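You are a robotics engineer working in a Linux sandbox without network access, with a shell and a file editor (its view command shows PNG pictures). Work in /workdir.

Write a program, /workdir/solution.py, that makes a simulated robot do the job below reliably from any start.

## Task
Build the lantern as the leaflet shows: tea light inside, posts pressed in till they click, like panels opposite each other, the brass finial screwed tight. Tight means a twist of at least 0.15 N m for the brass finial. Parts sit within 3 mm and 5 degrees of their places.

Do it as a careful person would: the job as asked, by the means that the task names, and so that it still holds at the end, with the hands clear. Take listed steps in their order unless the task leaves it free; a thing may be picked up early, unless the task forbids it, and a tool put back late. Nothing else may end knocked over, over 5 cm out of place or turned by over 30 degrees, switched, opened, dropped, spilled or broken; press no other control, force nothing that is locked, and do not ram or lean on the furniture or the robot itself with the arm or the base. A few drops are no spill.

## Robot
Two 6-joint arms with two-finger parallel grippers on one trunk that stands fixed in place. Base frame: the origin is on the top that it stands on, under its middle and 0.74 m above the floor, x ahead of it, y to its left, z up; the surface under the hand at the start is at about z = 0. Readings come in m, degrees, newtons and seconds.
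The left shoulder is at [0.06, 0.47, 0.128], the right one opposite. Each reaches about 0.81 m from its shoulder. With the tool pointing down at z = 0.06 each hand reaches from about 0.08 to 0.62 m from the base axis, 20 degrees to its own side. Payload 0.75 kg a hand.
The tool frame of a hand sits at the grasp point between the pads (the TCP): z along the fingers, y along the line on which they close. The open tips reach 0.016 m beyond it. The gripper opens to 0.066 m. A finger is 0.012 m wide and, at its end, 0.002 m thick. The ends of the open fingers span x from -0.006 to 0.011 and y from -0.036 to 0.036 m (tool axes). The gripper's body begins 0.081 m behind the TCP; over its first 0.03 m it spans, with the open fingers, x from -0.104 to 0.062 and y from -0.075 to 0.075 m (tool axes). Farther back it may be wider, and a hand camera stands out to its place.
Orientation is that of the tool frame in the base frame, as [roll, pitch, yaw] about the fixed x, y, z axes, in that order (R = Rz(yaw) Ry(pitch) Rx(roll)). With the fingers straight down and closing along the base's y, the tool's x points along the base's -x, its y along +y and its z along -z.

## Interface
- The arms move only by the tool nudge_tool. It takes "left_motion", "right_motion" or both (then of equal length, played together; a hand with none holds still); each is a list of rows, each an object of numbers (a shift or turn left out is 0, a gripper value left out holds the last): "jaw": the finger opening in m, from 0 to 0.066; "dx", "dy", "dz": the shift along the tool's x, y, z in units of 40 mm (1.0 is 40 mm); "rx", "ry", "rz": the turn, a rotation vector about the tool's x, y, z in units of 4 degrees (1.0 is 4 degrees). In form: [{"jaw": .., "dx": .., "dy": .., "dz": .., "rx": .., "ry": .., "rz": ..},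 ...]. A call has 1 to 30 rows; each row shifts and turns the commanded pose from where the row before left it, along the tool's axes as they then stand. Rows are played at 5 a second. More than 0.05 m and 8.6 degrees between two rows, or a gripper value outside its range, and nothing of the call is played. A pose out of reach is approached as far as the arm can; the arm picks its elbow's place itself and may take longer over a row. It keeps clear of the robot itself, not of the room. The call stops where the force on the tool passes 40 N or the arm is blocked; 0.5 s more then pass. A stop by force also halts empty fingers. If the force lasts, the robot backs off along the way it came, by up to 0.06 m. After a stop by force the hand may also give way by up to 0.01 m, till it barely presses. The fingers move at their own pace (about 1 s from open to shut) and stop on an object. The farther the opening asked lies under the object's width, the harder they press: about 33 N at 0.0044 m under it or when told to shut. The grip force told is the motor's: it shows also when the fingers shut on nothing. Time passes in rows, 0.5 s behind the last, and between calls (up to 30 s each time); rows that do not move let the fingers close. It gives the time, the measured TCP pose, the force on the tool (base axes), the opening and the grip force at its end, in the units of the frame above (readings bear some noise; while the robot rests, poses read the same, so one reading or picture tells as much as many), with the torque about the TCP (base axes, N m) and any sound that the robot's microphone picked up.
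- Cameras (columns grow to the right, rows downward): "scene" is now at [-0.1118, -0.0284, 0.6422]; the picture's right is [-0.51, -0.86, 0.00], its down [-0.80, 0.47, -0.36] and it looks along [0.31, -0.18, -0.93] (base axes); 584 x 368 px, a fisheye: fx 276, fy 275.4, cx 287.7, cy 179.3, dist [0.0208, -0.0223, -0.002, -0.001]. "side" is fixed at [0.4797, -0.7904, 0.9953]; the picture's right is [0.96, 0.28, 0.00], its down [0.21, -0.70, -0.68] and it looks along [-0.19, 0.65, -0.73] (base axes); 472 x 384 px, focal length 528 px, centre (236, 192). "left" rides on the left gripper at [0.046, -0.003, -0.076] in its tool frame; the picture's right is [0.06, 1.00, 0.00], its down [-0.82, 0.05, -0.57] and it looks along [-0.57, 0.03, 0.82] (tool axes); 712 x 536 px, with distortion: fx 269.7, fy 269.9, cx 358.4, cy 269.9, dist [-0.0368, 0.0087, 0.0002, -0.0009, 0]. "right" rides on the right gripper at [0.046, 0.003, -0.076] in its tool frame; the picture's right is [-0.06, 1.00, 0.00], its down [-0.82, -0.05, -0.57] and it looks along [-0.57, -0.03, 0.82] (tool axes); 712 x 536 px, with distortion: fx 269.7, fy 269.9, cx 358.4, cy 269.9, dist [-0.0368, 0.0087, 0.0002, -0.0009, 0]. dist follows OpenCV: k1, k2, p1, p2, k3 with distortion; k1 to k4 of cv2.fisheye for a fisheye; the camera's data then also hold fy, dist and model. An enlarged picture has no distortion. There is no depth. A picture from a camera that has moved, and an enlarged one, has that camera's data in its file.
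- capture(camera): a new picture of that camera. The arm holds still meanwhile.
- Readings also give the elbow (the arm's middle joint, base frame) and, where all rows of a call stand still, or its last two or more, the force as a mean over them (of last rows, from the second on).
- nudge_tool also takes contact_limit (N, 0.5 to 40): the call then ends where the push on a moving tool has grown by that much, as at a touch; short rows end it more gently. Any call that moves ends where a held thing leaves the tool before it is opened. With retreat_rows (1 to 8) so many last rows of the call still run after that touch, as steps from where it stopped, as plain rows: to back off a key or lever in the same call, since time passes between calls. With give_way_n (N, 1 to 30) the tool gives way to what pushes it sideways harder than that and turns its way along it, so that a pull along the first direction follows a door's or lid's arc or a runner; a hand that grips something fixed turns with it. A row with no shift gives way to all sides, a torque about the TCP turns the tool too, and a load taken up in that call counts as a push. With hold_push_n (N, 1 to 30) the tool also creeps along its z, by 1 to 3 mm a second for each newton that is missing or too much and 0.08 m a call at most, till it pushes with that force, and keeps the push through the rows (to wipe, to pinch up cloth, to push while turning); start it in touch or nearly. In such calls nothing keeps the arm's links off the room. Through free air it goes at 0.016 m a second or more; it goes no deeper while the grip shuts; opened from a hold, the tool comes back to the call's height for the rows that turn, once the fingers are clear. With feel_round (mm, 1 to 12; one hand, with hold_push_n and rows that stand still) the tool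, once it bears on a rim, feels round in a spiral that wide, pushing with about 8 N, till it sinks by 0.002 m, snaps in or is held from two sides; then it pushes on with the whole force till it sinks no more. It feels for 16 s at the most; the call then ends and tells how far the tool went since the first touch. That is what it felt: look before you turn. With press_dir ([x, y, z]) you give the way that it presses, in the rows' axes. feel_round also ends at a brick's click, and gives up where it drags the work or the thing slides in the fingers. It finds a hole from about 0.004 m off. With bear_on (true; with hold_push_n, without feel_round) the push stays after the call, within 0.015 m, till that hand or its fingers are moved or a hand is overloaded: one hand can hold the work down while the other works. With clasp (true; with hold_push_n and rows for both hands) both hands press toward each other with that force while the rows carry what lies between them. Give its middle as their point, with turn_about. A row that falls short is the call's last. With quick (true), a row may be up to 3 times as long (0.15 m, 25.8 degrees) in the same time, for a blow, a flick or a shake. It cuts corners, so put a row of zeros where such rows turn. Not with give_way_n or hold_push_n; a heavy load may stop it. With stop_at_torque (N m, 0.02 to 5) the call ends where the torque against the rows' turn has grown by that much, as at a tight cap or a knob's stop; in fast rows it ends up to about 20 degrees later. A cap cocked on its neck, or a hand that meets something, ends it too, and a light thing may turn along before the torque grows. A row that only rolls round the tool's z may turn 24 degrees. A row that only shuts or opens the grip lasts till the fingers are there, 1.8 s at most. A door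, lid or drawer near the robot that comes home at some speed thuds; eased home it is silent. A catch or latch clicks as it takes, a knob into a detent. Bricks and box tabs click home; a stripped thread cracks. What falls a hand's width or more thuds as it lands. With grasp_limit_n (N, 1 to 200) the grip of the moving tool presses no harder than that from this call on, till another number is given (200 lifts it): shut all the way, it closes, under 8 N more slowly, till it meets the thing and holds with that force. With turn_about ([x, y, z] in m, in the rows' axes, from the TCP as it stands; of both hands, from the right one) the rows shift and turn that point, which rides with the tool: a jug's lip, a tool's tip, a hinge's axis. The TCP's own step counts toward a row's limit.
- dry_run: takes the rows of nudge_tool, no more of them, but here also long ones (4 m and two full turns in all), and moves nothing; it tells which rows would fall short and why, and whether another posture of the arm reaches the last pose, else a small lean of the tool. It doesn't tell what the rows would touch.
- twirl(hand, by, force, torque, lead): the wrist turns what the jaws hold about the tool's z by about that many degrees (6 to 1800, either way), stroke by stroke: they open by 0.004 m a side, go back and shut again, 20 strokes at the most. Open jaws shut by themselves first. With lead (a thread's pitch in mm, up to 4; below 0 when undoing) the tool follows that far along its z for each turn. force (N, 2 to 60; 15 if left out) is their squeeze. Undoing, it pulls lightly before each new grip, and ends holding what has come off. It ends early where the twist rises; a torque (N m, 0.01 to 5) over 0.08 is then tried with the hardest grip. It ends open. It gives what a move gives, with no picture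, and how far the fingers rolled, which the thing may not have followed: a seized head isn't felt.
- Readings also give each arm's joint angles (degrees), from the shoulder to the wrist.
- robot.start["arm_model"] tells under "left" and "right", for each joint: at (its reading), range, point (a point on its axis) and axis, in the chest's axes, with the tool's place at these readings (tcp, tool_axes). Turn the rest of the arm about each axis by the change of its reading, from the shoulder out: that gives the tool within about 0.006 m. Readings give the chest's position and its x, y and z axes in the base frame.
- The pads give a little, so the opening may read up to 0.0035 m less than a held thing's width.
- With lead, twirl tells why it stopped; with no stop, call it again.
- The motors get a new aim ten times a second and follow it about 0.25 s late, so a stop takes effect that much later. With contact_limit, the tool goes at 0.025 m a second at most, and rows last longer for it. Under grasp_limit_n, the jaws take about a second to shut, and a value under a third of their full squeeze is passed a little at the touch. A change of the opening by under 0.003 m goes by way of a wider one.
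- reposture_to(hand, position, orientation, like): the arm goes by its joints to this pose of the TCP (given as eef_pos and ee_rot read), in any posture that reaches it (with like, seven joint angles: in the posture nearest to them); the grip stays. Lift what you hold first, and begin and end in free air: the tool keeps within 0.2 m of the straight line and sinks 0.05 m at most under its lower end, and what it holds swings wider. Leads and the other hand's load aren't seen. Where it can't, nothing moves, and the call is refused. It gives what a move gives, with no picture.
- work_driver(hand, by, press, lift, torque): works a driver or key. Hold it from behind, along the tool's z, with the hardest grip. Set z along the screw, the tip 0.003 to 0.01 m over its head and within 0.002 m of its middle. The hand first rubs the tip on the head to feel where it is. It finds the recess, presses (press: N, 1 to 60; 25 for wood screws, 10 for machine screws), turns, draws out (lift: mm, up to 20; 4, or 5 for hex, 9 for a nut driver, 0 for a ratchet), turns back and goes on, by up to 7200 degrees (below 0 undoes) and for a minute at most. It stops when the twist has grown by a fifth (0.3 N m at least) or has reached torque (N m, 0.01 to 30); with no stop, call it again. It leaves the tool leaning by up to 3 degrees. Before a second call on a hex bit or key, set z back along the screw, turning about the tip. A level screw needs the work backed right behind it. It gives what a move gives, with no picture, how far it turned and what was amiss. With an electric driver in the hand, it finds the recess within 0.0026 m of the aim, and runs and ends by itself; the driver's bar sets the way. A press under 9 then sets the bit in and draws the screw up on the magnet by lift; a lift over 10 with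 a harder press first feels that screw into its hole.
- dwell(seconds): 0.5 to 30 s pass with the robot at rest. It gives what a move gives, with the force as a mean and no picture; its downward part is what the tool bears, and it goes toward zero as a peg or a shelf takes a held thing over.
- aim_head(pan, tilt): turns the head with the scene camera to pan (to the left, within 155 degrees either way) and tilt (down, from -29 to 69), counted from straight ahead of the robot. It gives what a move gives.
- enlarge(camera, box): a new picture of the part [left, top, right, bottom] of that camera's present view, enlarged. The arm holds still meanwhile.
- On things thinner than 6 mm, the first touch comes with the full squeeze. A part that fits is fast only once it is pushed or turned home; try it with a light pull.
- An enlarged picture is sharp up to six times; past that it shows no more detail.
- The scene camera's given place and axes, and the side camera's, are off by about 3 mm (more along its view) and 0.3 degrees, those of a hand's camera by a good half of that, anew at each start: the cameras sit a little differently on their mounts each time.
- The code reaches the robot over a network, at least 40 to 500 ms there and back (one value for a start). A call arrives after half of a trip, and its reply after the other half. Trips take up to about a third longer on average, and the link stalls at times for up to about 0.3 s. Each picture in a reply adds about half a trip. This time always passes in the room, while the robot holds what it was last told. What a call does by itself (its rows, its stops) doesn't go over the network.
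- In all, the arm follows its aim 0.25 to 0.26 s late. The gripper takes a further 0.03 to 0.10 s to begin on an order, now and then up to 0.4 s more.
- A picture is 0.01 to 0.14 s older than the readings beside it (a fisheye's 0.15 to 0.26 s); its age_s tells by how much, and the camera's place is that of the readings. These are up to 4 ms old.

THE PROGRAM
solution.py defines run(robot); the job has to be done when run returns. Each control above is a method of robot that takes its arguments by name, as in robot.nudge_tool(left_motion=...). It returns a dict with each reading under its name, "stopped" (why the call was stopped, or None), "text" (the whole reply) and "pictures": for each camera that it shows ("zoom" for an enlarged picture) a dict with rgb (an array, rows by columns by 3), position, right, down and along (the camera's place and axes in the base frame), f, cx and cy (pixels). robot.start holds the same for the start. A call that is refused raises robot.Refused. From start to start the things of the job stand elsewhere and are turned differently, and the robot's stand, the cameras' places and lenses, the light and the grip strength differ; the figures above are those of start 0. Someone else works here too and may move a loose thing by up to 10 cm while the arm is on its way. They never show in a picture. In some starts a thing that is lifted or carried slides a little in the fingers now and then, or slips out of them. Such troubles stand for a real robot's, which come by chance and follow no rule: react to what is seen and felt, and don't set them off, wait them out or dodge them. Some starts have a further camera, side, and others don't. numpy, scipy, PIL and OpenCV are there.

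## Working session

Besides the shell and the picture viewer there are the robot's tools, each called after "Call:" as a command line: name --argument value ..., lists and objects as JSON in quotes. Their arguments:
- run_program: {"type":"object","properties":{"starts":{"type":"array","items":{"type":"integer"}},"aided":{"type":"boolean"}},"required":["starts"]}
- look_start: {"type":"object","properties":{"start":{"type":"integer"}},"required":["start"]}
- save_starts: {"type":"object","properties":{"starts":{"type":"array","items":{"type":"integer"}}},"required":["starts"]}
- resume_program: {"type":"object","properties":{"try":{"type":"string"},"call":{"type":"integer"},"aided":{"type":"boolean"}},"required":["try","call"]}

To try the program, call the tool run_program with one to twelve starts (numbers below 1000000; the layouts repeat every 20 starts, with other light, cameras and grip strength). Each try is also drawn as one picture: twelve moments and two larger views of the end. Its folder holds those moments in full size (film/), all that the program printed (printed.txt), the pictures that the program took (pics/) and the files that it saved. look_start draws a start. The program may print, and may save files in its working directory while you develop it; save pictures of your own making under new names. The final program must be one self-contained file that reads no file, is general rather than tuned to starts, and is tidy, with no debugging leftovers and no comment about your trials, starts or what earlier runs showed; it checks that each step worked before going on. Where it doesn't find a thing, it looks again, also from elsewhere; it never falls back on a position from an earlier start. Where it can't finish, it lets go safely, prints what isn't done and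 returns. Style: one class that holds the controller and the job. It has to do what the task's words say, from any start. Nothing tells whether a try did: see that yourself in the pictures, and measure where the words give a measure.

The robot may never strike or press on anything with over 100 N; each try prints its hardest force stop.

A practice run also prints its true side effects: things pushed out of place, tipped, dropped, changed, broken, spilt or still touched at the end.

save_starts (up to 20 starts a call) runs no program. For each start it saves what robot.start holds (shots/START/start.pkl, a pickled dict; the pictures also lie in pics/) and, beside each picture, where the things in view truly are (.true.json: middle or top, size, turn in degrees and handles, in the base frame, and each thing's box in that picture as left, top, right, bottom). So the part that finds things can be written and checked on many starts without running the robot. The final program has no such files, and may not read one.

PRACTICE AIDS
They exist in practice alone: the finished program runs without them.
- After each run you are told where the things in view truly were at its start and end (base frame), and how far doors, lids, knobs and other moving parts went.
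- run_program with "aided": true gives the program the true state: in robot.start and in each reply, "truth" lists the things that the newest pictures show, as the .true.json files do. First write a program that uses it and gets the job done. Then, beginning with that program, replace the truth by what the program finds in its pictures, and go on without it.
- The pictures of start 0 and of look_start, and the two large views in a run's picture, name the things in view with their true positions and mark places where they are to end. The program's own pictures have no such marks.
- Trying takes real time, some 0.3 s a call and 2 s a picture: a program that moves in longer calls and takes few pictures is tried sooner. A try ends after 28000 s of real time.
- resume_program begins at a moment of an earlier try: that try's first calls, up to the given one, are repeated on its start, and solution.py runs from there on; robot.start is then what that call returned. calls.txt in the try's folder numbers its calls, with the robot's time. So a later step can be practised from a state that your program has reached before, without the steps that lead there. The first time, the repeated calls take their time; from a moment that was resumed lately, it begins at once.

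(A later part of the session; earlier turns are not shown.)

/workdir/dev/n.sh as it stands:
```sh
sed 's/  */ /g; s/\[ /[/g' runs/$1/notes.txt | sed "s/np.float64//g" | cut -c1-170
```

Call:
run_program --starts '[400,402,403,406,407,409,410,411,412,415,416,418]'

```text
start 400: the program ran to its end; ended at 1669 s after 719 calls; force stops 0; side effects: none; picture: runs/033_start400/film.png
truly, at the start (base frame, m): battery tea light middle [0.275, 0.234, 0.029], turned -39.0 degrees; copper tree panel middle [0.208, -0.25, 0.061], turned -90.0 degrees; gold sunburst panel middle [0.26, -0.25, 0.061], turned -90.0 degrees; copper tree panel middle [0.312, -0.25, 0.061], turned -90.0 degrees; gold sunburst panel middle [0.364, -0.25, 0.061], turned -90.0 degrees; lantern roof middle [0.402, 0.165, 0.038], turned -179.0 degrees; copper roof step middle [0.434, -0.092, 0.015], turned -108.0 degrees; black roof step middle [0.403, -0.208, 0.015], turned -126.0 degrees; grooved post middle [0.215, 0.125, 0.071], turned -90.0 degrees; grooved post middle [0.27, 0.125, 0.071], turned -90.0 degrees; grooved post middle [0.215, 0.18, 0.071], turned -90.0 degrees; grooved post middle [0.27, 0.18, 0.071], turned -90.0 degrees; brass finial middle [0.139, -0.083, 0.018], turned -174.0 degrees; lantern project board middle [0.315, -0.045, 0.015], turned -90.0 degrees; lantern base middle [0.265, -0.045, 0.02], turned -90.0 degrees; lantern leaflet middle [0.579, -0.036, 0.133], turned -90.0 degrees
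truly, at the end (base frame, m): battery tea light middle [0.266, -0.044, 0.041], turned -10.0 degrees; copper tree panel middle [0.265, 0.004, 0.083], turned 180.0 degrees; gold sunburst panel middle [0.313, -0.044, 0.083], turned -90.0 degrees; copper tree panel middle [0.265, -0.092, 0.083], turned 180.0 degrees; gold sunburst panel middle [0.217, -0.044, 0.083], turned -90.0 degrees; lantern roof middle [0.266, -0.044, 0.165], turned 90.0 degrees; copper roof step middle [0.266, -0.044, 0.164], turned -90.0 degrees; black roof step middle [0.266, -0.043, 0.176], turned 180.0 degrees; grooved post middle [0.313, -0.093, 0.083], turned -90.0 degrees; grooved post middle [0.217, -0.092, 0.083], turned -90.0 degrees; grooved post middle [0.313, 0.003, 0.083], turned 180.0 degrees; grooved post middle [0.217, 0.004, 0.083], turned -90.0 degrees; brass finial middle [0.266, -0.044, 0.2], turned 62.0 degrees; blue t-shirt middle [0.409, -0.46, 0.038]; red t-shirt middle [0.4, 0.379, 0.039]; grey shirt tray middle [0.405, -0.465, 0.025], turned -90.0 degrees
Not done: a post is not clicked home.
real 2841

start 402: the program ran to its end; ended at 1179 s after 579 calls; force stops 0; side effects: none; picture: runs/033_start402/film.png
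truly, at the start (base frame, m): battery tea light middle [0.483, -0.066, 0.029], turned 140.0 degrees; copper tree panel middle [0.258, -0.1, 0.061], turned -90.0 degrees; gold sunburst panel middle [0.31, -0.1, 0.061], turned -90.0 degrees; copper tree panel middle [0.362, -0.1, 0.061], turned -90.0 degrees; gold sunburst panel middle [0.414, -0.1, 0.061], turned -90.0 degrees; lantern roof middle [0.437, 0.327, 0.038], turned -87.0 degrees; copper roof step middle [0.444, 0.099, 0.015], turned 147.0 degrees; black roof step middle [0.491, 0.183, 0.015], turned 131.0 degrees; grooved post middle [0.265, 0.275, 0.071], turned -90.0 degrees; grooved post middle [0.32, 0.275, 0.071], turned -90.0 degrees; grooved post middle [0.265, 0.33, 0.071], turned -90.0 degrees; grooved post middle [0.32, 0.33, 0.071], turned -90.0 degrees; brass finial middle [0.424, 0.159, 0.027], turned 32.0 degrees; lantern base middle [0.315, 0.105, 0.02], turned -90.0 degrees; lantern project board middle [0.365, 0.105, 0.015], turned -90.0 degrees; lantern leaflet middle [0.625, 0.105, 0.133], turned -90.0 degrees
truly, at the end (base frame, m): battery tea light middle [0.316, 0.104, 0.041], turned 50.0 degrees; copper tree panel middle [0.315, 0.153, 0.083], turned -1.0 degrees; gold sunburst panel middle [0.363, 0.105, 0.083], turned -91.0 degrees; copper tree panel middle [0.315, 0.057, 0.083], turned -1.0 degrees; gold sunburst panel middle [0.267, 0.105, 0.083], turned -91.0 degrees; lantern roof middle [0.315, 0.105, 0.165], turned 179.0 degrees; copper roof step middle [0.316, 0.104, 0.164], turned 179.0 degrees; black roof step middle [0.316, 0.104, 0.176], turned 89.0 degrees; grooved post middle [0.267, 0.057, 0.083], turned 180.0 degrees; grooved post middle [0.267, 0.153,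 0.083], turned 180.0 degrees; grooved post middle [0.363, 0.057, 0.083], turned 180.0 degrees; grooved post middle [0.363, 0.153, 0.083], turned -90.0 degrees; brass finial middle [0.315, 0.105, 0.2], turned -28.0 degrees; red t-shirt middle [0.45, 0.529, 0.039]; white shirt tray middle [0.455, 0.525, 0.025], turned -90.0 degrees; blue t-shirt middle [0.459, -0.31, 0.038]
real 2200

start 403: the program ran to its end; ended at 1285 s after 636 calls; force stops 0; side effects: none; picture: runs/033_start403/film.png
truly, at the start (base frame, m): battery tea light middle [0.416, -0.076, 0.029], turned 41.0 degrees; copper tree panel middle [0.208, -0.25, 0.061], turned -90.0 degrees; gold sunburst panel middle [0.26, -0.25, 0.061], turned -90.0 degrees; copper tree panel middle [0.312, -0.25, 0.061], turned -90.0 degrees; gold sunburst panel middle [0.364, -0.25, 0.061], turned -90.0 degrees; lantern roof middle [0.376, 0.122, 0.038], turned 8.0 degrees; copper roof step middle [0.388, 0.0, 0.015], turned -118.0 degrees; black roof step middle [0.401, -0.242, 0.015], turned -169.0 degrees; grooved post middle [0.215, 0.125, 0.071], turned -90.0 degrees; grooved post middle [0.27, 0.125, 0.071], turned -90.0 degrees; grooved post middle [0.215, 0.18, 0.071], turned -90.0 degrees; grooved post middle [0.27, 0.18, 0.071], turned -90.0 degrees; brass finial middle [0.398, -0.332, 0.027], turned -35.0 degrees; lantern base middle [0.265, -0.045, 0.02], turned -90.0 degrees; lantern project board middle [0.315, -0.045, 0.015], turned -90.0 degrees; blue t-shirt middle [0.409, -0.46, 0.038]
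truly, at the end (base frame, m): battery tea light middle [0.265, -0.045, 0.041], turned 53.0 degrees; copper tree panel middle [0.265, 0.003, 0.083], turned 180.0 degrees; gold sunburst panel middle [0.313, -0.045, 0.083], turned -91.0 degrees; copper tree panel middle [0.264, -0.093, 0.083], turned 180.0 degrees; gold sunburst panel middle [0.217, -0.045, 0.083], turned -91.0 degrees; lantern roof middle [0.265, -0.045, 0.165], turned -1.0 degrees; copper roof step middle [0.265, -0.046, 0.164], turned -91.0 degrees; black roof step middle [0.265, -0.045, 0.176], turned 89.0 degrees; grooved post middle [0.312, -0.093, 0.083], turned -90.0 degrees; grooved post middle [0.216, -0.092, 0.083], turned -90.0 degrees; grooved post middle [0.313, 0.003, 0.083], turned 180.0 degrees; grooved post middle [0.217, 0.003, 0.083], turned -90.0 degrees; brass finial middle [0.265, -0.045, 0.2], turned -45.0 degrees; blue t-shirt middle [0.409, -0.46, 0.038]; red t-shirt middle [0.4, 0.379, 0.039]; grey shirt tray middle [0.405, -0.465, 0.025], turned -90.0 degrees
real 2351

start 406: the program ran to its end; ended at 1605 s after 700 calls; force stops 0; side effects: none; picture: runs/033_start406/film.png
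truly, at the start (base frame, m): battery tea light middle [0.15, -0.075, 0.025], turned -85.0 degrees; copper tree panel middle [0.208, -0.2, 0.061], turned -90.0 degrees; gold sunburst panel middle [0.26, -0.2, 0.061], turned -90.0 degrees; copper tree panel middle [0.312, -0.2, 0.061], turned -90.0 degrees; gold sunburst panel middle [0.364, -0.2, 0.061], turned -90.0 degrees; lantern roof middle [0.382, 0.193, 0.038], turned 17.0 degrees; copper roof step middle [0.432, -0.041, 0.015], turned -100.0 degrees; black roof step middle [0.251, -0.111, 0.015], turned -102.0 degrees; grooved post middle [0.215, 0.175, 0.071], turned -90.0 degrees; grooved post middle [0.27, 0.175, 0.071], turned -90.0 degrees; grooved post middle [0.215, 0.23, 0.071], turned -90.0 degrees; grooved post middle [0.27, 0.23, 0.071], turned -90.0 degrees; brass finial middle [0.444, -0.244, 0.027], turned -99.0 degrees; lantern base middle [0.265, 0.005, 0.02], turned -90.0 degrees; lantern project board middle [0.315, 0.005, 0.015], turned -90.0 degrees; lantern leaflet middle [0.575, 0.005, 0.133], turned -90.0 degrees
truly, at the end (base frame, m): battery tea light middle [0.264, 0.0, 0.041], turned -12.0 degrees; copper tree panel middle [0.267, 0.049, 0.083], turned -3.0 degrees; gold sunburst panel middle [0.313, -0.001, 0.083], turned -93.0 degrees; copper tree panel middle [0.262, -0.047, 0.083], turned 177.0 degrees; gold sunburst panel middle [0.217, 0.003, 0.083], turned -93.0 degrees; lantern roof middle [0.265, 0.001, 0.165], turned -3.0 degrees; copper roof step middle [0.265, 0.001, 0.164], turned -97.0 degrees; black roof step middle [0.265, 0.001, 0.176], turned 170.0 degrees; grooved post middle [0.311, -0.049, 0.083], turned 177.0 degrees; grooved post middle [0.219,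 0.052, 0.083], turned 177.0 degrees; grooved post middle [0.215, -0.044, 0.083], turned 177.0 degrees; grooved post middle [0.315, 0.047, 0.083], turned -93.0 degrees; brass finial middle [0.265, 0.001, 0.2], turned -174.0 degrees; red t-shirt middle [0.4, 0.429, 0.039]; blue t-shirt middle [0.409, -0.409, 0.038]; white shirt tray middle [0.405, 0.425, 0.025], turned -90.0 degrees
real 2809

start 407: the program ran to its end; ended at 2022 s after 839 calls; force stops 0; side effects: none; picture: runs/033_start407/film.png
truly, at the start (base frame, m): battery tea light middle [0.336, 0.116, 0.029], turned -64.0 degrees; copper tree panel middle [0.258, -0.2, 0.061], turned -90.0 degrees; gold sunburst panel middle [0.31, -0.2, 0.061], turned -90.0 degrees; copper tree panel middle [0.362, -0.2, 0.061], turned -90.0 degrees; gold sunburst panel middle [0.414, -0.2, 0.061], turned -90.0 degrees; lantern roof middle [0.437, 0.227, 0.038], turned -87.0 degrees; copper roof step middle [0.2, -0.097, 0.012], turned -68.0 degrees; black roof step middle [0.235, 0.107, 0.015], turned 38.0 degrees; grooved post middle [0.265, 0.175, 0.071], turned -90.0 degrees; grooved post middle [0.32, 0.175, 0.071], turned -90.0 degrees; grooved post middle [0.265, 0.23, 0.071], turned -90.0 degrees; grooved post middle [0.32, 0.23, 0.071], turned -90.0 degrees; brass finial middle [0.177, -0.157, 0.009], turned 98.0 degrees; lantern base middle [0.315, 0.005, 0.02], turned -90.0 degrees; lantern project board middle [0.365, 0.005, 0.015], turned -90.0 degrees; blue t-shirt middle [0.459, -0.41, 0.038]
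truly, at the end (base frame, m): battery tea light middle [0.315, 0.008, 0.041], turned -79.0 degrees; copper tree panel middle [0.316, 0.055, 0.083], turned -1.0 degrees; gold sunburst panel middle [0.363, 0.007, 0.083], turned -91.0 degrees; copper tree panel middle [0.315, -0.041, 0.083], turned 180.0 degrees; gold sunburst panel middle [0.267, 0.007, 0.083], turned -91.0 degrees; lantern roof middle [0.316, 0.007, 0.165], turned 179.0 degrees; copper roof step middle [0.316, 0.007, 0.164], turned -1.0 degrees; black roof step middle [0.316, 0.007, 0.176], turned -1.0 degrees; grooved post middle [0.364, 0.054, 0.083], turned 179.0 degrees; grooved post middle [0.268, 0.055, 0.083], turned -90.0 degrees; grooved post middle [0.267, -0.041, 0.083], turned -90.0 degrees; grooved post middle [0.363, -0.042, 0.083], turned -90.0 degrees; brass finial middle [0.316, 0.007, 0.2], turned 161.0 degrees; red t-shirt middle [0.45, 0.429, 0.039]; blue t-shirt middle [0.459, -0.41, 0.038]; white shirt tray middle [0.455, 0.425, 0.025], turned -90.0 degrees
Not done: a post is not clicked home.
real 3280

start 409: the program ran to its end; ended at 1447 s after 692 calls; force stops 0; side effects: none; picture: runs/033_start409/film.png
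truly, at the start (base frame, m): battery tea light middle [0.149, -0.069, 0.025], turned -149.0 degrees; copper tree panel middle [0.208, -0.15, 0.061], turned -90.0 degrees; gold sunburst panel middle [0.26, -0.15, 0.061], turned -90.0 degrees; copper tree panel middle [0.312, -0.15, 0.061], turned -90.0 degrees; gold sunburst panel middle [0.364, -0.15, 0.061], turned -90.0 degrees; lantern roof middle [0.37, 0.252, 0.038], turned -1.0 degrees; copper roof step middle [0.438, 0.062, 0.015], turned -1.0 degrees; black roof step middle [0.203, 0.334, 0.015], turned 51.0 degrees; grooved post middle [0.215, 0.225, 0.071], turned -90.0 degrees; grooved post middle [0.27, 0.225, 0.071], turned -90.0 degrees; grooved post middle [0.215, 0.28, 0.071], turned -90.0 degrees; grooved post middle [0.27, 0.28, 0.071], turned -90.0 degrees; brass finial middle [0.451, -0.191, 0.027], turned 152.0 degrees; lantern base middle [0.265, 0.055, 0.02], turned -90.0 degrees; lantern project board middle [0.315, 0.055, 0.015], turned -90.0 degrees; lantern leaflet middle [0.581, 0.068, 0.133], turned -90.0 degrees
truly, at the end (base frame, m): battery tea light middle [0.263, 0.056, 0.041], turned 132.0 degrees; copper tree panel middle [0.265, 0.104, 0.083], turned -2.0 degrees; gold sunburst panel middle [0.312, 0.054, 0.083], turned -92.0 degrees; copper tree panel middle [0.262, 0.008, 0.083], turned 178.0 degrees; gold sunburst panel middle [0.216, 0.056, 0.083], turned -92.0 degrees; lantern roof middle [0.264, 0.055, 0.165], turned -92.0 degrees; copper roof step middle [0.264, 0.055, 0.164], turned -92.0 degrees; black roof step middle [0.264, 0.056, 0.176], turned 87.0 degrees; grooved post middle [0.313, 0.102, 0.083], turned 179.0 degrees; grooved post middle [0.217, 0.105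, 0.083], turned -91.0 degrees; grooved post middle [0.311, 0.006, 0.083], turned -92.0 degrees; grooved post middle [0.215, 0.009, 0.083], turned -91.0 degrees; brass finial middle [0.264, 0.055, 0.2], turned -152.0 degrees; red t-shirt middle [0.4, 0.479, 0.039]; blue t-shirt middle [0.409, -0.359, 0.038]; white shirt tray middle [0.405, 0.475, 0.025], turned -90.0 degrees
real 2614

start 410: the program ran to its end; ended at 1545 s after 684 calls; force stops 0; side effects: none; picture: runs/033_start410/film.png
truly, at the start (base frame, m): battery tea light middle [0.148, -0.052, 0.024], turned -45.0 degrees; copper tree panel middle [0.208, -0.2, 0.061], turned -90.0 degrees; gold sunburst panel middle [0.26, -0.2, 0.061], turned -90.0 degrees; copper tree panel middle [0.312, -0.2, 0.061], turned -90.0 degrees; gold sunburst panel middle [0.364, -0.2, 0.061], turned -90.0 degrees; lantern roof middle [0.182, 0.325, 0.035], turned 95.0 degrees; copper roof step middle [0.43, 0.011, 0.015], turned -18.0 degrees; black roof step middle [0.242, 0.108, 0.015], turned 177.0 degrees; grooved post middle [0.215, 0.175, 0.071], turned -90.0 degrees; grooved post middle [0.27, 0.175, 0.071], turned -90.0 degrees; grooved post middle [0.215, 0.23, 0.071], turned -90.0 degrees; grooved post middle [0.27, 0.23, 0.071], turned -90.0 degrees; brass finial middle [0.392, -0.067, 0.027], turned -72.0 degrees; lantern base middle [0.265, 0.005, 0.02], turned -90.0 degrees; lantern project board middle [0.315, 0.005, 0.015], turned -90.0 degrees; lantern leaflet middle [0.575, 0.005, 0.133], turned -90.0 degrees
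truly, at the end (base frame, m): battery tea light middle [0.266, 0.003, 0.041], turned 30.0 degrees; copper tree panel middle [0.266, 0.052, 0.083], turned -1.0 degrees; gold sunburst panel middle [0.314, 0.003, 0.083], turned -91.0 degrees; copper tree panel middle [0.265, -0.045, 0.083], turned 179.0 degrees; gold sunburst panel middle [0.218, 0.004, 0.083], turned -91.0 degrees; lantern roof middle [0.266, 0.004, 0.165], turned -1.0 degrees; copper roof step middle [0.266, 0.003, 0.164], turned -1.0 degrees; black roof step middle [0.266, 0.004, 0.176], turned 179.0 degrees; grooved post middle [0.314, 0.051, 0.083], turned 179.0 degrees; grooved post middle [0.218, 0.052, 0.083], turned -91.0 degrees; grooved post middle [0.313, -0.045, 0.083], turned -91.0 degrees; grooved post middle [0.217, -0.044, 0.083], turned -91.0 degrees; brass finial middle [0.266, 0.004, 0.2], turned -84.0 degrees; red t-shirt middle [0.4, 0.429, 0.039]; blue t-shirt middle [0.409, -0.409, 0.038]; grey shirt tray middle [0.405, -0.415, 0.025], turned -90.0 degrees
Not done: a post is not clicked home.
real 2701

start 411: the program ran to its end; ended at 543 s after 275 calls; force stops 0; side effects: none; picture: runs/033_start411/film.png
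truly, at the start (base frame, m): battery tea light middle [0.359, -0.111, 0.029], turned 45.0 degrees; copper tree panel middle [0.258, -0.2, 0.061], turned -90.0 degrees; gold sunburst panel middle [0.31, -0.2, 0.061], turned -90.0 degrees; copper tree panel middle [0.362, -0.2, 0.061], turned -90.0 degrees; gold sunburst panel middle [0.414, -0.2, 0.061], turned -90.0 degrees; lantern roof middle [0.437, 0.227, 0.038], turned -87.0 degrees; copper roof step middle [0.418, -0.043, 0.015], turned -94.0 degrees; black roof step middle [0.466, -0.202, 0.015], turned -153.0 degrees; grooved post middle [0.265, 0.175, 0.071], turned -90.0 degrees; grooved post middle [0.32, 0.175, 0.071], turned -90.0 degrees; grooved post middle [0.265, 0.23, 0.071], turned -90.0 degrees; grooved post middle [0.32, 0.23, 0.071], turned -90.0 degrees; brass finial middle [0.098, -0.186, 0.018], turned -168.0 degrees; lantern base middle [0.315, 0.005, 0.02], turned -90.0 degrees; lantern project board middle [0.365, 0.005, 0.015], turned -90.0 degrees; lantern leaflet middle [0.625, 0.005, 0.133], turned -90.0 degrees
truly, at the end (base frame, m): battery tea light middle [0.317, 0.004, 0.041], turned 163.0 degrees; copper tree panel middle [0.332, 0.083, 0.027], turned -3.0 degrees; gold sunburst panel middle [0.428, -0.002, 0.03], turned -102.0 degrees; copper tree panel middle [0.314, -0.043, 0.083], turned 177.0 degrees; gold sunburst panel middle [0.414, -0.2, 0.061], turned -90.0 degrees; lantern roof middle [0.437, 0.227, 0.038], turned -87.0 degrees; copper roof step middle [0.135, 0.067, 0.006], turned 0.0 degrees; black roof step middle [0.466, -0.202, 0.015], turned -153.0 degrees; grooved post middle [0.266, -0.04, 0.083], turned 178.0 degrees; grooved post middle [0.271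, 0.056, 0.084], turned 177.0 degrees; grooved post middle [0.362, -0.045, 0.083], turned 178.0 degrees; grooved post middle [0.438, 0.047, 0.028], turned -93.0 degrees; brass finial middle [0.098, -0.186, 0.018], turned -168.0 degrees; red t-shirt middle [0.45, 0.429, 0.039]; blue t-shirt middle [0.459, -0.409, 0.038]; white shirt tray middle [0.455, 0.425, 0.025], turned -90.0 degrees
CRASH
real 1084

start 412: the program ran to its end; ended at 1118 s after 537 calls; force stops 0; side effects: none; picture: runs/033_start412/film.png
truly, at the start (base frame, m): battery tea light middle [0.098, 0.114, 0.024], turned -135.0 degrees; copper tree panel middle [0.158, -0.15, 0.061], turned -90.0 degrees; gold sunburst panel middle [0.21, -0.15, 0.061], turned -90.0 degrees; copper tree panel middle [0.262, -0.15, 0.061], turned -90.0 degrees; gold sunburst panel middle [0.314, -0.15, 0.061], turned -90.0 degrees; lantern roof middle [0.337, 0.277, 0.038], turned -87.0 degrees; copper roof step middle [0.113, -0.173, 0.015], turned -53.0 degrees; black roof step middle [0.138, 0.348, 0.015], turned -118.0 degrees; grooved post middle [0.165, 0.225, 0.071], turned -90.0 degrees; grooved post middle [0.22, 0.225, 0.071], turned -90.0 degrees; grooved post middle [0.165, 0.28, 0.071], turned -90.0 degrees; grooved post middle [0.22, 0.28, 0.071], turned -90.0 degrees; brass finial middle [0.174, 0.187, 0.027], turned -10.0 degrees; lantern project board middle [0.265, 0.055, 0.015], turned -90.0 degrees; lantern base middle [0.215, 0.055, 0.02], turned -90.0 degrees; lantern leaflet middle [0.529, 0.077, 0.133], turned -91.0 degrees
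truly, at the end (base frame, m): battery tea light middle [0.216, 0.054, 0.041], turned -62.0 degrees; copper tree panel middle [0.216, 0.102, 0.083], turned -1.0 degrees; gold sunburst panel middle [0.263, 0.054, 0.083], turned -91.0 degrees; copper tree panel middle [0.215, 0.006, 0.083], turned 179.0 degrees; gold sunburst panel middle [0.167, 0.055, 0.083], turned -91.0 degrees; lantern roof middle [0.215, 0.054, 0.165], turned 179.0 degrees; copper roof step middle [0.215, 0.055, 0.164], turned -1.0 degrees; black roof step middle [0.215, 0.054, 0.176], turned -91.0 degrees; grooved post middle [0.263, 0.102, 0.083], turned 180.0 degrees; grooved post middle [0.167, 0.103, 0.083], turned -90.0 degrees; grooved post middle [0.167, 0.007, 0.083], turned -90.0 degrees; grooved post middle [0.263, 0.006, 0.083], turned -90.0 degrees; brass finial middle [0.215, 0.054, 0.2], turned 146.0 degrees; red t-shirt middle [0.35, 0.479, 0.039]; blue t-shirt middle [0.359, -0.359, 0.038]; white shirt tray middle [0.355, 0.475, 0.025], turned -90.0 degrees
real 2095

start 415: the program ran to its end; ended at 2021 s after 835 calls; force stops 0; side effects: none; picture: runs/033_start415/film.png
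truly, at the start (base frame, m): battery tea light middle [0.161, 0.231, 0.02], turned -85.0 degrees; copper tree panel middle [0.258, -0.2, 0.061], turned -90.0 degrees; gold sunburst panel middle [0.31, -0.2, 0.061], turned -90.0 degrees; copper tree panel middle [0.362, -0.2, 0.061], turned -90.0 degrees; gold sunburst panel middle [0.414, -0.2, 0.061], turned -90.0 degrees; lantern roof middle [0.437, 0.227, 0.038], turned -87.0 degrees; copper roof step middle [0.478, 0.007, 0.015], turned 151.0 degrees; black roof step middle [0.34, 0.269, 0.015], turned -170.0 degrees; grooved post middle [0.265, 0.175, 0.071], turned -90.0 degrees; grooved post middle [0.32, 0.175, 0.071], turned -90.0 degrees; grooved post middle [0.265, 0.23, 0.071], turned -90.0 degrees; grooved post middle [0.32, 0.23, 0.071], turned -90.0 degrees; brass finial middle [0.238, 0.12, 0.027], turned 159.0 degrees; lantern base middle [0.315, 0.005, 0.02], turned -90.0 degrees; lantern project board middle [0.365, 0.005, 0.015], turned -90.0 degrees; red t-shirt middle [0.45, 0.429, 0.039]
truly, at the end (base frame, m): battery tea light middle [0.316, 0.005, 0.041], turned -56.0 degrees; copper tree panel middle [0.316, 0.053, 0.083], turned -1.0 degrees; gold sunburst panel middle [0.364, 0.004, 0.083], turned -91.0 degrees; copper tree panel middle [0.315, -0.044, 0.083], turned 179.0 degrees; gold sunburst panel middle [0.268, 0.005, 0.083], turned -91.0 degrees; lantern roof middle [0.316, 0.005, 0.165], turned 179.0 degrees; copper roof step middle [0.316, 0.005, 0.164], turned 88.0 degrees; black roof step middle [0.316, 0.005, 0.176], turned 178.0 degrees; grooved post middle [0.365, 0.052, 0.083], turned 179.0 degrees; grooved post middle [0.269, 0.053, 0.083], turned -91.0 degrees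; grooved post middle [0.363, -0.044, 0.083], turned -91.0 degrees; grooved post middle [0.267, -0.043, 0.083], turned -91.0 degrees; brass finial middle [0.316, 0.005, 0.2], turned 30.0 degrees; red t-shirt middle [0.45, 0.429, 0.039]; blue t-shirt middle [0.459, -0.41, 0.038]; grey shirt tray middle [0.455, -0.415, 0.025], turned -90.0 degrees
Not done: a post is not clicked home.
real 3319

start 416: the program ran to its end; ended at 680 s after 314 calls; force stops 0; side effects: none; picture: runs/033_start416/film.png
truly, at the start (base frame, m): battery tea light middle [0.218, 0.335, 0.029], turned -122.0 degrees; copper tree panel middle [0.158, -0.15, 0.061], turned -90.0 degrees; gold sunburst panel middle [0.21, -0.15, 0.061], turned -90.0 degrees; copper tree panel middle [0.262, -0.15, 0.061], turned -90.0 degrees; gold sunburst panel middle [0.314, -0.15, 0.061], turned -90.0 degrees; lantern roof middle [0.337, 0.277, 0.038], turned -87.0 degrees; copper roof step middle [0.172, -0.051, 0.015], turned -97.0 degrees; black roof step middle [0.393, 0.157, 0.015], turned -22.0 degrees; grooved post middle [0.165, 0.225, 0.071], turned -90.0 degrees; grooved post middle [0.22, 0.225, 0.071], turned -90.0 degrees; grooved post middle [0.165, 0.28, 0.071], turned -90.0 degrees; grooved post middle [0.22, 0.28, 0.071], turned -90.0 degrees; brass finial middle [0.075, 0.021, 0.009], turned 36.0 degrees; lantern project board middle [0.265, 0.055, 0.015], turned -90.0 degrees; lantern base middle [0.215, 0.055, 0.02], turned -90.0 degrees; red t-shirt middle [0.35, 0.479, 0.039]
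truly, at the end (base frame, m): battery tea light middle [0.215, 0.056, 0.041], turned -79.0 degrees; copper tree panel middle [0.215, 0.104, 0.083], turned -1.0 degrees; gold sunburst panel middle [0.263, 0.056, 0.083], turned -91.0 degrees; copper tree panel middle [0.214, 0.008, 0.083], turned 179.0 degrees; gold sunburst panel middle [0.166, 0.057, 0.083], turned -91.0 degrees; lantern roof middle [0.214, 0.057, 0.165], turned 179.0 degrees; copper roof step middle [0.214, 0.057, 0.164], turned -90.0 degrees; black roof step middle [0.214, 0.057, 0.176], turned -91.0 degrees; grooved post middle [0.263, 0.104, 0.083], turned 179.0 degrees; grooved post middle [0.167, 0.105, 0.083], turned -91.0 degrees; grooved post middle [0.166, 0.009, 0.083], turned -91.0 degrees; grooved post middle [0.262, 0.008, 0.083], turned -91.0 degrees; brass finial middle [0.075, 0.021, 0.009], turned 36.0 degrees; red t-shirt middle [0.35, 0.479, 0.039]; blue t-shirt middle [0.359, -0.36, 0.038]; white shirt tray middle [0.355, 0.475, 0.025], turned -90.0 degrees
Stopped: the finial can't be gripped. Not done: finial.
real 1286

start 418: the program ran to its end; ended at 1159 s after 582 calls; force stops 0; side effects: none; picture: runs/033_start418/film.png
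truly, at the start (base frame, m): battery tea light middle [0.05, 0.203, 0.025], turned 64.0 degrees; copper tree panel middle [0.108, -0.25, 0.061], turned -90.0 degrees; gold sunburst panel middle [0.16, -0.25, 0.061], turned -90.0 degrees; copper tree panel middle [0.212, -0.25, 0.061], turned -90.0 degrees; gold sunburst panel middle [0.264, -0.25, 0.061], turned -90.0 degrees; lantern roof middle [0.287, 0.177, 0.038], turned -87.0 degrees; copper roof step middle [0.319, -0.183, 0.015], turned 64.0 degrees; black roof step middle [0.031, -0.131, 0.006], turned -49.0 degrees; grooved post middle [0.115, 0.125, 0.071], turned -90.0 degrees; grooved post middle [0.17, 0.125, 0.071], turned -90.0 degrees; grooved post middle [0.115, 0.18, 0.071], turned -90.0 degrees; grooved post middle [0.17, 0.18, 0.071], turned -90.0 degrees; brass finial middle [0.152, -0.165, 0.027], turned -95.0 degrees; lantern leaflet middle [0.481, -0.035, 0.133], turned -90.0 degrees; lantern project board middle [0.215, -0.045, 0.015], turned -90.0 degrees; lantern base middle [0.165, -0.045, 0.02], turned -90.0 degrees
truly, at the end (base frame, m): battery tea light middle [0.164, -0.044, 0.041], turned 134.0 degrees; copper tree panel middle [0.165, 0.004, 0.083], turned 179.0 degrees; gold sunburst panel middle [0.212, -0.045, 0.083], turned -91.0 degrees; copper tree panel middle [0.164, -0.092, 0.083], turned 179.0 degrees; gold sunburst panel middle [0.116, -0.043, 0.083], turned -91.0 degrees; lantern roof middle [0.164, -0.044, 0.165], turned -91.0 degrees; copper roof step middle [0.165, -0.044, 0.164], turned 88.0 degrees; black roof step middle [0.164, -0.044, 0.176], turned 178.0 degrees; grooved post middle [0.212, -0.093, 0.083], turned -91.0 degrees; grooved post middle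 [0.116, -0.092, 0.083], turned -90.0 degrees; grooved post middle [0.213, 0.003, 0.083], turned 179.0 degrees; grooved post middle [0.117, 0.004, 0.083], turned 179.0 degrees; brass finial middle [0.164, -0.044, 0.2], turned -50.0 degrees; blue t-shirt middle [0.309, -0.46, 0.038]; red t-shirt middle [0.3, 0.379, 0.039]; grey shirt tray middle [0.305, -0.465, 0.025], turned -90.0 degrees
real 2198
```

```bash
cd /workdir; for s in 400 402 403 406 407 409 410 411 412 415 416 418; do echo "== $s: $(sh dev/n.sh 033_start$s | grep 'MISHAP\|CRASH\|END\|AFTER\|checkpoint 0' | cut -c1-110 | tr '\n' ';')"; done; for s in 400 402 403 406 407 409 410 412 415 418; do echo "== $s"; sh dev/n.sh 033_start$s | awk '/checkpoint 0/,0' | grep "PRESS\|HEARD\|tapped\|END\|AFTER" | sed -E 's/^\[[^]]*\] //; s/PRESS \((-?1), (-?1)\) (.)[a-z]* \[[^]]*\] ([0-9.]*) ([0-9])/\1,\2\3/; s/HEARD //; s/tapped 0.0*([0-9]*) ([0-9])/d\1=\2 |/; s/END.*/END/' | tr '\n' ' '; echo; done
```

```text
== 400: [475 955s] checkpoint 0;[596 1313s] END 2 0 {'slips': np.int64(0)} ;[637 1429s] AFTER 3;[719 1669s] END2 4;
== 402: [498 956s] checkpoint 0;[520 1019s] END 4 0 {'slips': np.int64(0)} ;[557 1121s] AFTER 1;[579 1178s] END2 4;
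== 403: [480 874s] checkpoint 0;[538 1028s] END 4 0 {'slips': np.int64(1)} ;[577 1128s] AFTER 3;[636 1285s] END2 4;
== 406: [515 1050s] checkpoint 0;[537 1120s] END 4 0 {'slips': np.int64(0)} ;[577 1236s] AFTER 2;[700 1605s] END2 1;
== 407: [33 108s] MISHAP the tea light has moved;[532 1098s] checkpoint 0;[663 1498s] END 1 0 {'mishaps': 1, 'shifts': 1, 'slips': np.int64(0)} ;[706 1623s] AFTER 3;[839 2022s] END2 1;
== 409: [563 1090s] checkpoint 0;[595 1182s] END 4 0 {'shifts': 1, 'slips': np.int64(0)} ;[634 1287s] AFTER 3;[692 1447s] END2 4;
== 410: [502 992s] checkpoint 0;[619 1353s] END 3 0 {'slips': np.int64(1)} ;[658 1466s] AFTER 2;[684 1545s] END2 4;
== 411: [275 543s] CRASH Traceback (most recent call last):; x.build(); x.note('END',x.clicks,len(x.steps),dict(x.setbacks),x.tr());
== 412: [463 906s] checkpoint 0;[485 969s] END 4 0 {'slips': np.int64(0)} ;[517 1061s] AFTER 1;[537 1118s] END2 4;
== 415: [524 1069s] checkpoint 0;[657 1480s] END 1 0 {'slips': np.int64(2)} ;[703 1615s] AFTER 1;[835 2020s] END2 0;
== 416: [314 680s] END 0 1 {'shifts': 1} ;
== 418: [494 926s] checkpoint 0;[522 1002s] END 4 0 {'slips': np.int64(1)} ;[559 1098s] AFTER 3;[582 1159s] END2 4;
== 400
1,-1r snap d7=1 | -1,-1r snap d7=2 | 1,1r d7=2 | -1,1r snap d7=3 | 1,-1r d7=3 | -1,-1r pop, pop d7=1 | 1,1r d7=1 | -1,1r pop d7=0 | 1,-1r snap d1=1 | -1,-1r snap, pop d1=1 | 1,1r d1=1 | -1,1r snap d1=2 | 1,-1r d1=2 | -1,-1r pop d1=1 | 1,1r snap pop, pop d1=0 | -1,1r snap d1=1 | 1,-1r snap, pop d14=1 | -1,-1r snap, pop d14=1 | 1,1r snap d14=2 | -1,1r snap d14=3 | 1,-1r pop d14=2 | -1,-1r pop, pop d14=0 | 1,1r snap d14=1 | -1,1r snap d14=2 | END 1,-1r d7=2 | -1,-1r snap d7=3 | 1,1r d7=3 | -1,1r d7=3 | 1,-1r snap d11=4 | -1,-1r pop d11=3 | 1,1r d11=3 | -1,1r d11=3 | AFTER 3 1,-1r snap d7=4 | -1,-1r pop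 d7=3 | 1,1r pop d7=2 | -1,1r snap d7=3 | 1,-1r d7=3 | -1,-1r pop, pop d7=1 | 1,1r snap d7=2 | -1,1r snap d7=3 | 1,-1r snap, pop d1=3 | -1,-1r pop, pop d1=1 | 1,1r snap d1=2 | -1,1r snap d1=3 | 1,-1r pop, pop d1=1 | -1,-1r snap d1=2 | 1,1r snap d1=3 | -1,1r snap d1=4 | END 
== 402
1,-1l snap d7=1 | -1,-1l snap d7=2 | 1,1l snap d7=3 | -1,1l snap d7=4 | END 1,-1l d7=4 | -1,-1l d7=4 | 1,1l d7=4 | -1,1l d7=4 | 1,-1l d11=4 | -1,-1l pop, pop d11=2 | 1,1l pop d11=1 | -1,1l d11=1 | AFTER 1 1,-1l snap d7=2 | -1,-1l snap d7=3 | 1,1l snap d7=4 | -1,1l d7=4 | END 
== 403
1,-1r snap d7=1 | -1,-1r snap d7=2 | 1,1r d7=2 | -1,1r snap d7=3 | 1,-1r d7=3 | -1,-1r pop d7=2 | 1,1r d7=2 | -1,1r d7=2 | 1,-1r d1=2 | -1,-1r snap d1=3 | 1,1r snap d1=4 | END 1,-1r d7=4 | -1,-1r d7=4 | 1,1r d7=4 | -1,1r d7=4 | 1,-1r pop d11=3 | -1,-1r d11=3 | 1,1r d11=3 | -1,1r d11=3 | AFTER 3 1,-1r snap d7=4 | -1,-1r d7=4 | 1,1r pop d7=3 | -1,1r pop, pop, pop d7=0 | 1,-1r d7=0 | -1,-1r snap d7=1 | 1,1r snap d7=2 | -1,1r pop, pop d7=0 | 1,-1r snap d1=1 | -1,-1r snap d1=2 | 1,1r snap d1=3 | -1,1r snap d1=4 | END 
== 406
1,-1r snap d7=1 | -1,-1r snap d7=2 | 1,1l snap d7=3 | -1,1l snap d7=4 | END 1,-1r pop d7=3 | -1,-1r pop d7=2 | 1,1l pop, snap d7=2 | -1,1l pop d7=1 | 1,-1r pop d11=0 | -1,-1r snap d11=1 | 1,1l snap d11=2 | -1,1l snap, pop d11=2 | AFTER 2 1,-1r d7=2 | -1,-1r snap d7=3 | 1,1l d7=3 | -1,1l pop d7=2 | 1,-1r snap, pop d7=2 | -1,-1r d7=2 | 1,1l pop, snap d7=2 | -1,1l snap d7=3 | 1,-1r d1=3 | -1,-1r pop snap d1=3 | 1,1l pop d1=2 | -1,1l pop d1=1 | 1,-1r snap d1=2 | -1,-1r snap d1=3 | 1,1l snap, pop d1=3 | -1,1l d1=3 | 1,-1r snap, pop d14=3 | -1,-1r d14=3 | 1,1l pop d14=2 | -1,1l d14=2 | 1,-1r d14=2 | -1,-1r d14=2 | 1,1l snap d14=3 | -1,1l pop, pop d14=1 | END 
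== 407
1,-1r snap d7=1 | -1,-1r snap d7=2 | 1,1l d7=2 | -1,1l snap d7=3 | 1,-1r pop d7=2 | -1,-1r d7=2 | 1,1l snap d7=3 | -1,1l pop d7=2 | 1,-1r snap, pop, pop d1=1 | -1,-1r snap d1=2 | 1,1l d1=2 | -1,1l snap, pop, pop d1=1 | 1,-1r snap d1=2 | -1,-1r pop d1=1 | 1,1l d1=1 | -1,1l snap d1=2 | 1,-1r pop d14=1 | -1,-1r d14=1 | 1,1l pop d14=0 | -1,1l snap d14=1 | 1,-1r snap pop d14=1 | -1,-1r d14=1 | 1,1l pop d14=0 | -1,1l snap d14=1 | END 1,-1r snap pop snap d7=2 | -1,-1r snap d7=3 | 1,1l d7=3 | -1,1l d7=3 | 1,-1r pop snap d11=3 | -1,-1r d11=3 | 1,1l snap d11=4 | -1,1l pop d11=3 | AFTER 3 1,-1r pop d7=2 | -1,-1r d7=2 | 1,1l snap d7=3 | -1,1l pop, pop d7=1 | 1,-1r snap d7=2 | -1,-1r snap d7=3 | 1,1l pop d7=2 | -1,1l pop d7=1 | 1,-1r snap d1=2 | -1,-1r pop d1=1 | 1,1l pop d1=0 | -1,1l snap d1=1 | 1,-1r snap d1=2 | -1,-1r pop d1=1 | 1,1l snap d1=2 | -1,1l snap d1=3 | 1,-1r pop snap d14=3 | -1,-1r d14=3 | 1,1l pop, pop d14=1 | -1,1l pop d14=0 | 1,-1r snap d14=1 | -1,-1r d14=1 | 1,1l snap d14=2 | -1,1l pop d14=1 | END 
== 409
1,-1l snap d7=1 | -1,-1l d7=1 | 1,1l snap d7=2 | -1,1l snap, pop d7=2 | 1,-1l snap d7=3 | -1,-1l snap d7=4 | END 1,-1l d7=4 | -1,-1l d7=4 | 1,1l d7=4 | -1,1l pop d7=3 | 1,-1l d11=3 | -1,-1l snap d11=4 | 1,1l d11=4 | -1,1l pop d11=3 | AFTER 3 1,-1l d7=3 | -1,-1l snap d7=4 | 1,1l pop d7=3 | -1,1l pop d7=2 | 1,-1l d7=2 | -1,-1l pop d7=1 | 1,1l d7=1 | -1,1l d7=1 | 1,-1l snap d1=2 | -1,-1l d1=2 | 1,1l snap d1=3 | -1,1l snap d1=4 | END 
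== 410
1,-1r d7=0 | -1,-1r snap d7=1 | 1,1l d7=1 | -1,1l snap, pop d7=1 | 1,-1r snap d7=2 | -1,-1r snap d7=3 | 1,1l pop d7=2 | -1,1l snap d7=3 | 1,-1r d1=3 | -1,-1r pop, pop d1=1 | 1,1l snap d1=2 | -1,1l snap d1=3 | 1,-1r snap, pop d1=3 | -1,-1r pop, pop d1=1 | 1,1l snap, pop d1=1 | -1,1l snap d1=2 | 1,-1r snap, pop d14=2 | -1,-1r snap, pop, pop d14=1 | 1,1l snap, pop d14=1 | -1,1l snap d14=2 | 1,-1r pop, snap d14=2 | -1,-1r snap, pop d14=2 | 1,1l snap d14=3 | -1,1l snap, pop d14=3 | END 1,-1r d7=3 | -1,-1r d7=3 | 1,1l snap d7=4 | -1,1l d7=4 | 1,-1r d11=4 | -1,-1r pop, pop d11=2 | 1,1l snap d11=3 | -1,1l snap, pop, pop d11=2 | AFTER 2 1,-1r d7=2 | -1,-1r snap d7=3 | 1,1l pop d7=2 | -1,1l snap d7=3 | 1,-1r snap d7=4 | END 
== 412
1,-1l snap d7=1 | -1,-1l snap d7=2 | 1,1l snap d7=3 | -1,1l snap d7=4 | END 1,-1l d7=4 | -1,-1l pop d7=3 | 1,1l d7=3 | -1,1l d7=3 | 1,-1l pop d11=2 | -1,-1l snap d11=3 | 1,1l pop, pop d11=1 | -1,1l d11=1 | AFTER 1 1,-1l snap d7=2 | -1,-1l snap d7=3 | 1,1l snap d7=4 | -1,1l d7=4 | END 
== 415
1,-1r d7=0 | -1,-1r d7=0 | 1,1l snap d7=1 | -1,1l d7=1 | 1,-1r d7=1 | -1,-1r snap, pop d7=1 | 1,1l d7=1 | -1,1l snap d7=2 | 1,-1r pop, snap d1=2 | -1,-1r snap, pop d1=2 | 1,1l snap d1=3 | -1,1l pop, snap d1=3 | 1,-1r pop d1=2 | -1,-1r snap, pop, pop d1=1 | 1,1l d1=1 | -1,1l d1=1 | 1,-1r snap d14=2 | -1,-1r pop d14=1 | 1,1l pop, snap d14=1 | -1,1l d14=1 | 1,-1r pop d14=0 | -1,-1r d14=0 | 1,1l snap d14=1 | -1,1l d14=1 | END 1,-1r pop, snap d7=1 | -1,-1r snap d7=2 | 1,1l d7=2 | -1,1l snap d7=3 | 1,-1r d11=3 | -1,-1r pop d11=2 | 1,1l d11=2 | -1,1l pop d11=1 | AFTER 1 1,-1r snap d7=2 | -1,-1r snap d7=3 | 1,1l pop, pop, snap d7=2 | -1,1l pop, snap d7=2 | 1,-1r d7=2 | -1,-1r snap d7=3 | 1,1l pop d7=2 | -1,1l pop d7=1 | 1,-1r d1=1 | -1,-1r snap, pop d1=1 | 1,1l snap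 d1=2 | -1,1l snap d1=3 | 1,-1r d1=3 | -1,-1r pop d1=2 | 1,1l snap d1=3 | -1,1l pop, pop d1=1 | 1,-1r snap, pop d14=1 | -1,-1r snap, pop d14=1 | 1,1l snap d14=2 | -1,1l snap, pop d14=2 | 1,-1r snap, pop d14=2 | -1,-1r pop, pop, snap d14=1 | 1,1l snap d14=2 | -1,1l pop, pop d14=0 | END 
== 418
1,-1r d7=0 | -1,-1r snap d7=1 | 1,1r snap d7=2 | -1,1r snap d7=3 | 1,-1r snap d7=4 | END 1,-1r d7=4 | -1,-1r d7=4 | 1,1r pop d7=3 | -1,1r d7=3 | 1,-1r pop d11=2 | -1,-1r pop d11=1 | 1,1r snap d11=2 | -1,1r snap d11=3 | AFTER 3 1,-1r d7=3 | -1,-1r snap d7=4 | 1,1r d7=4 | -1,1r d7=4 | END 
```

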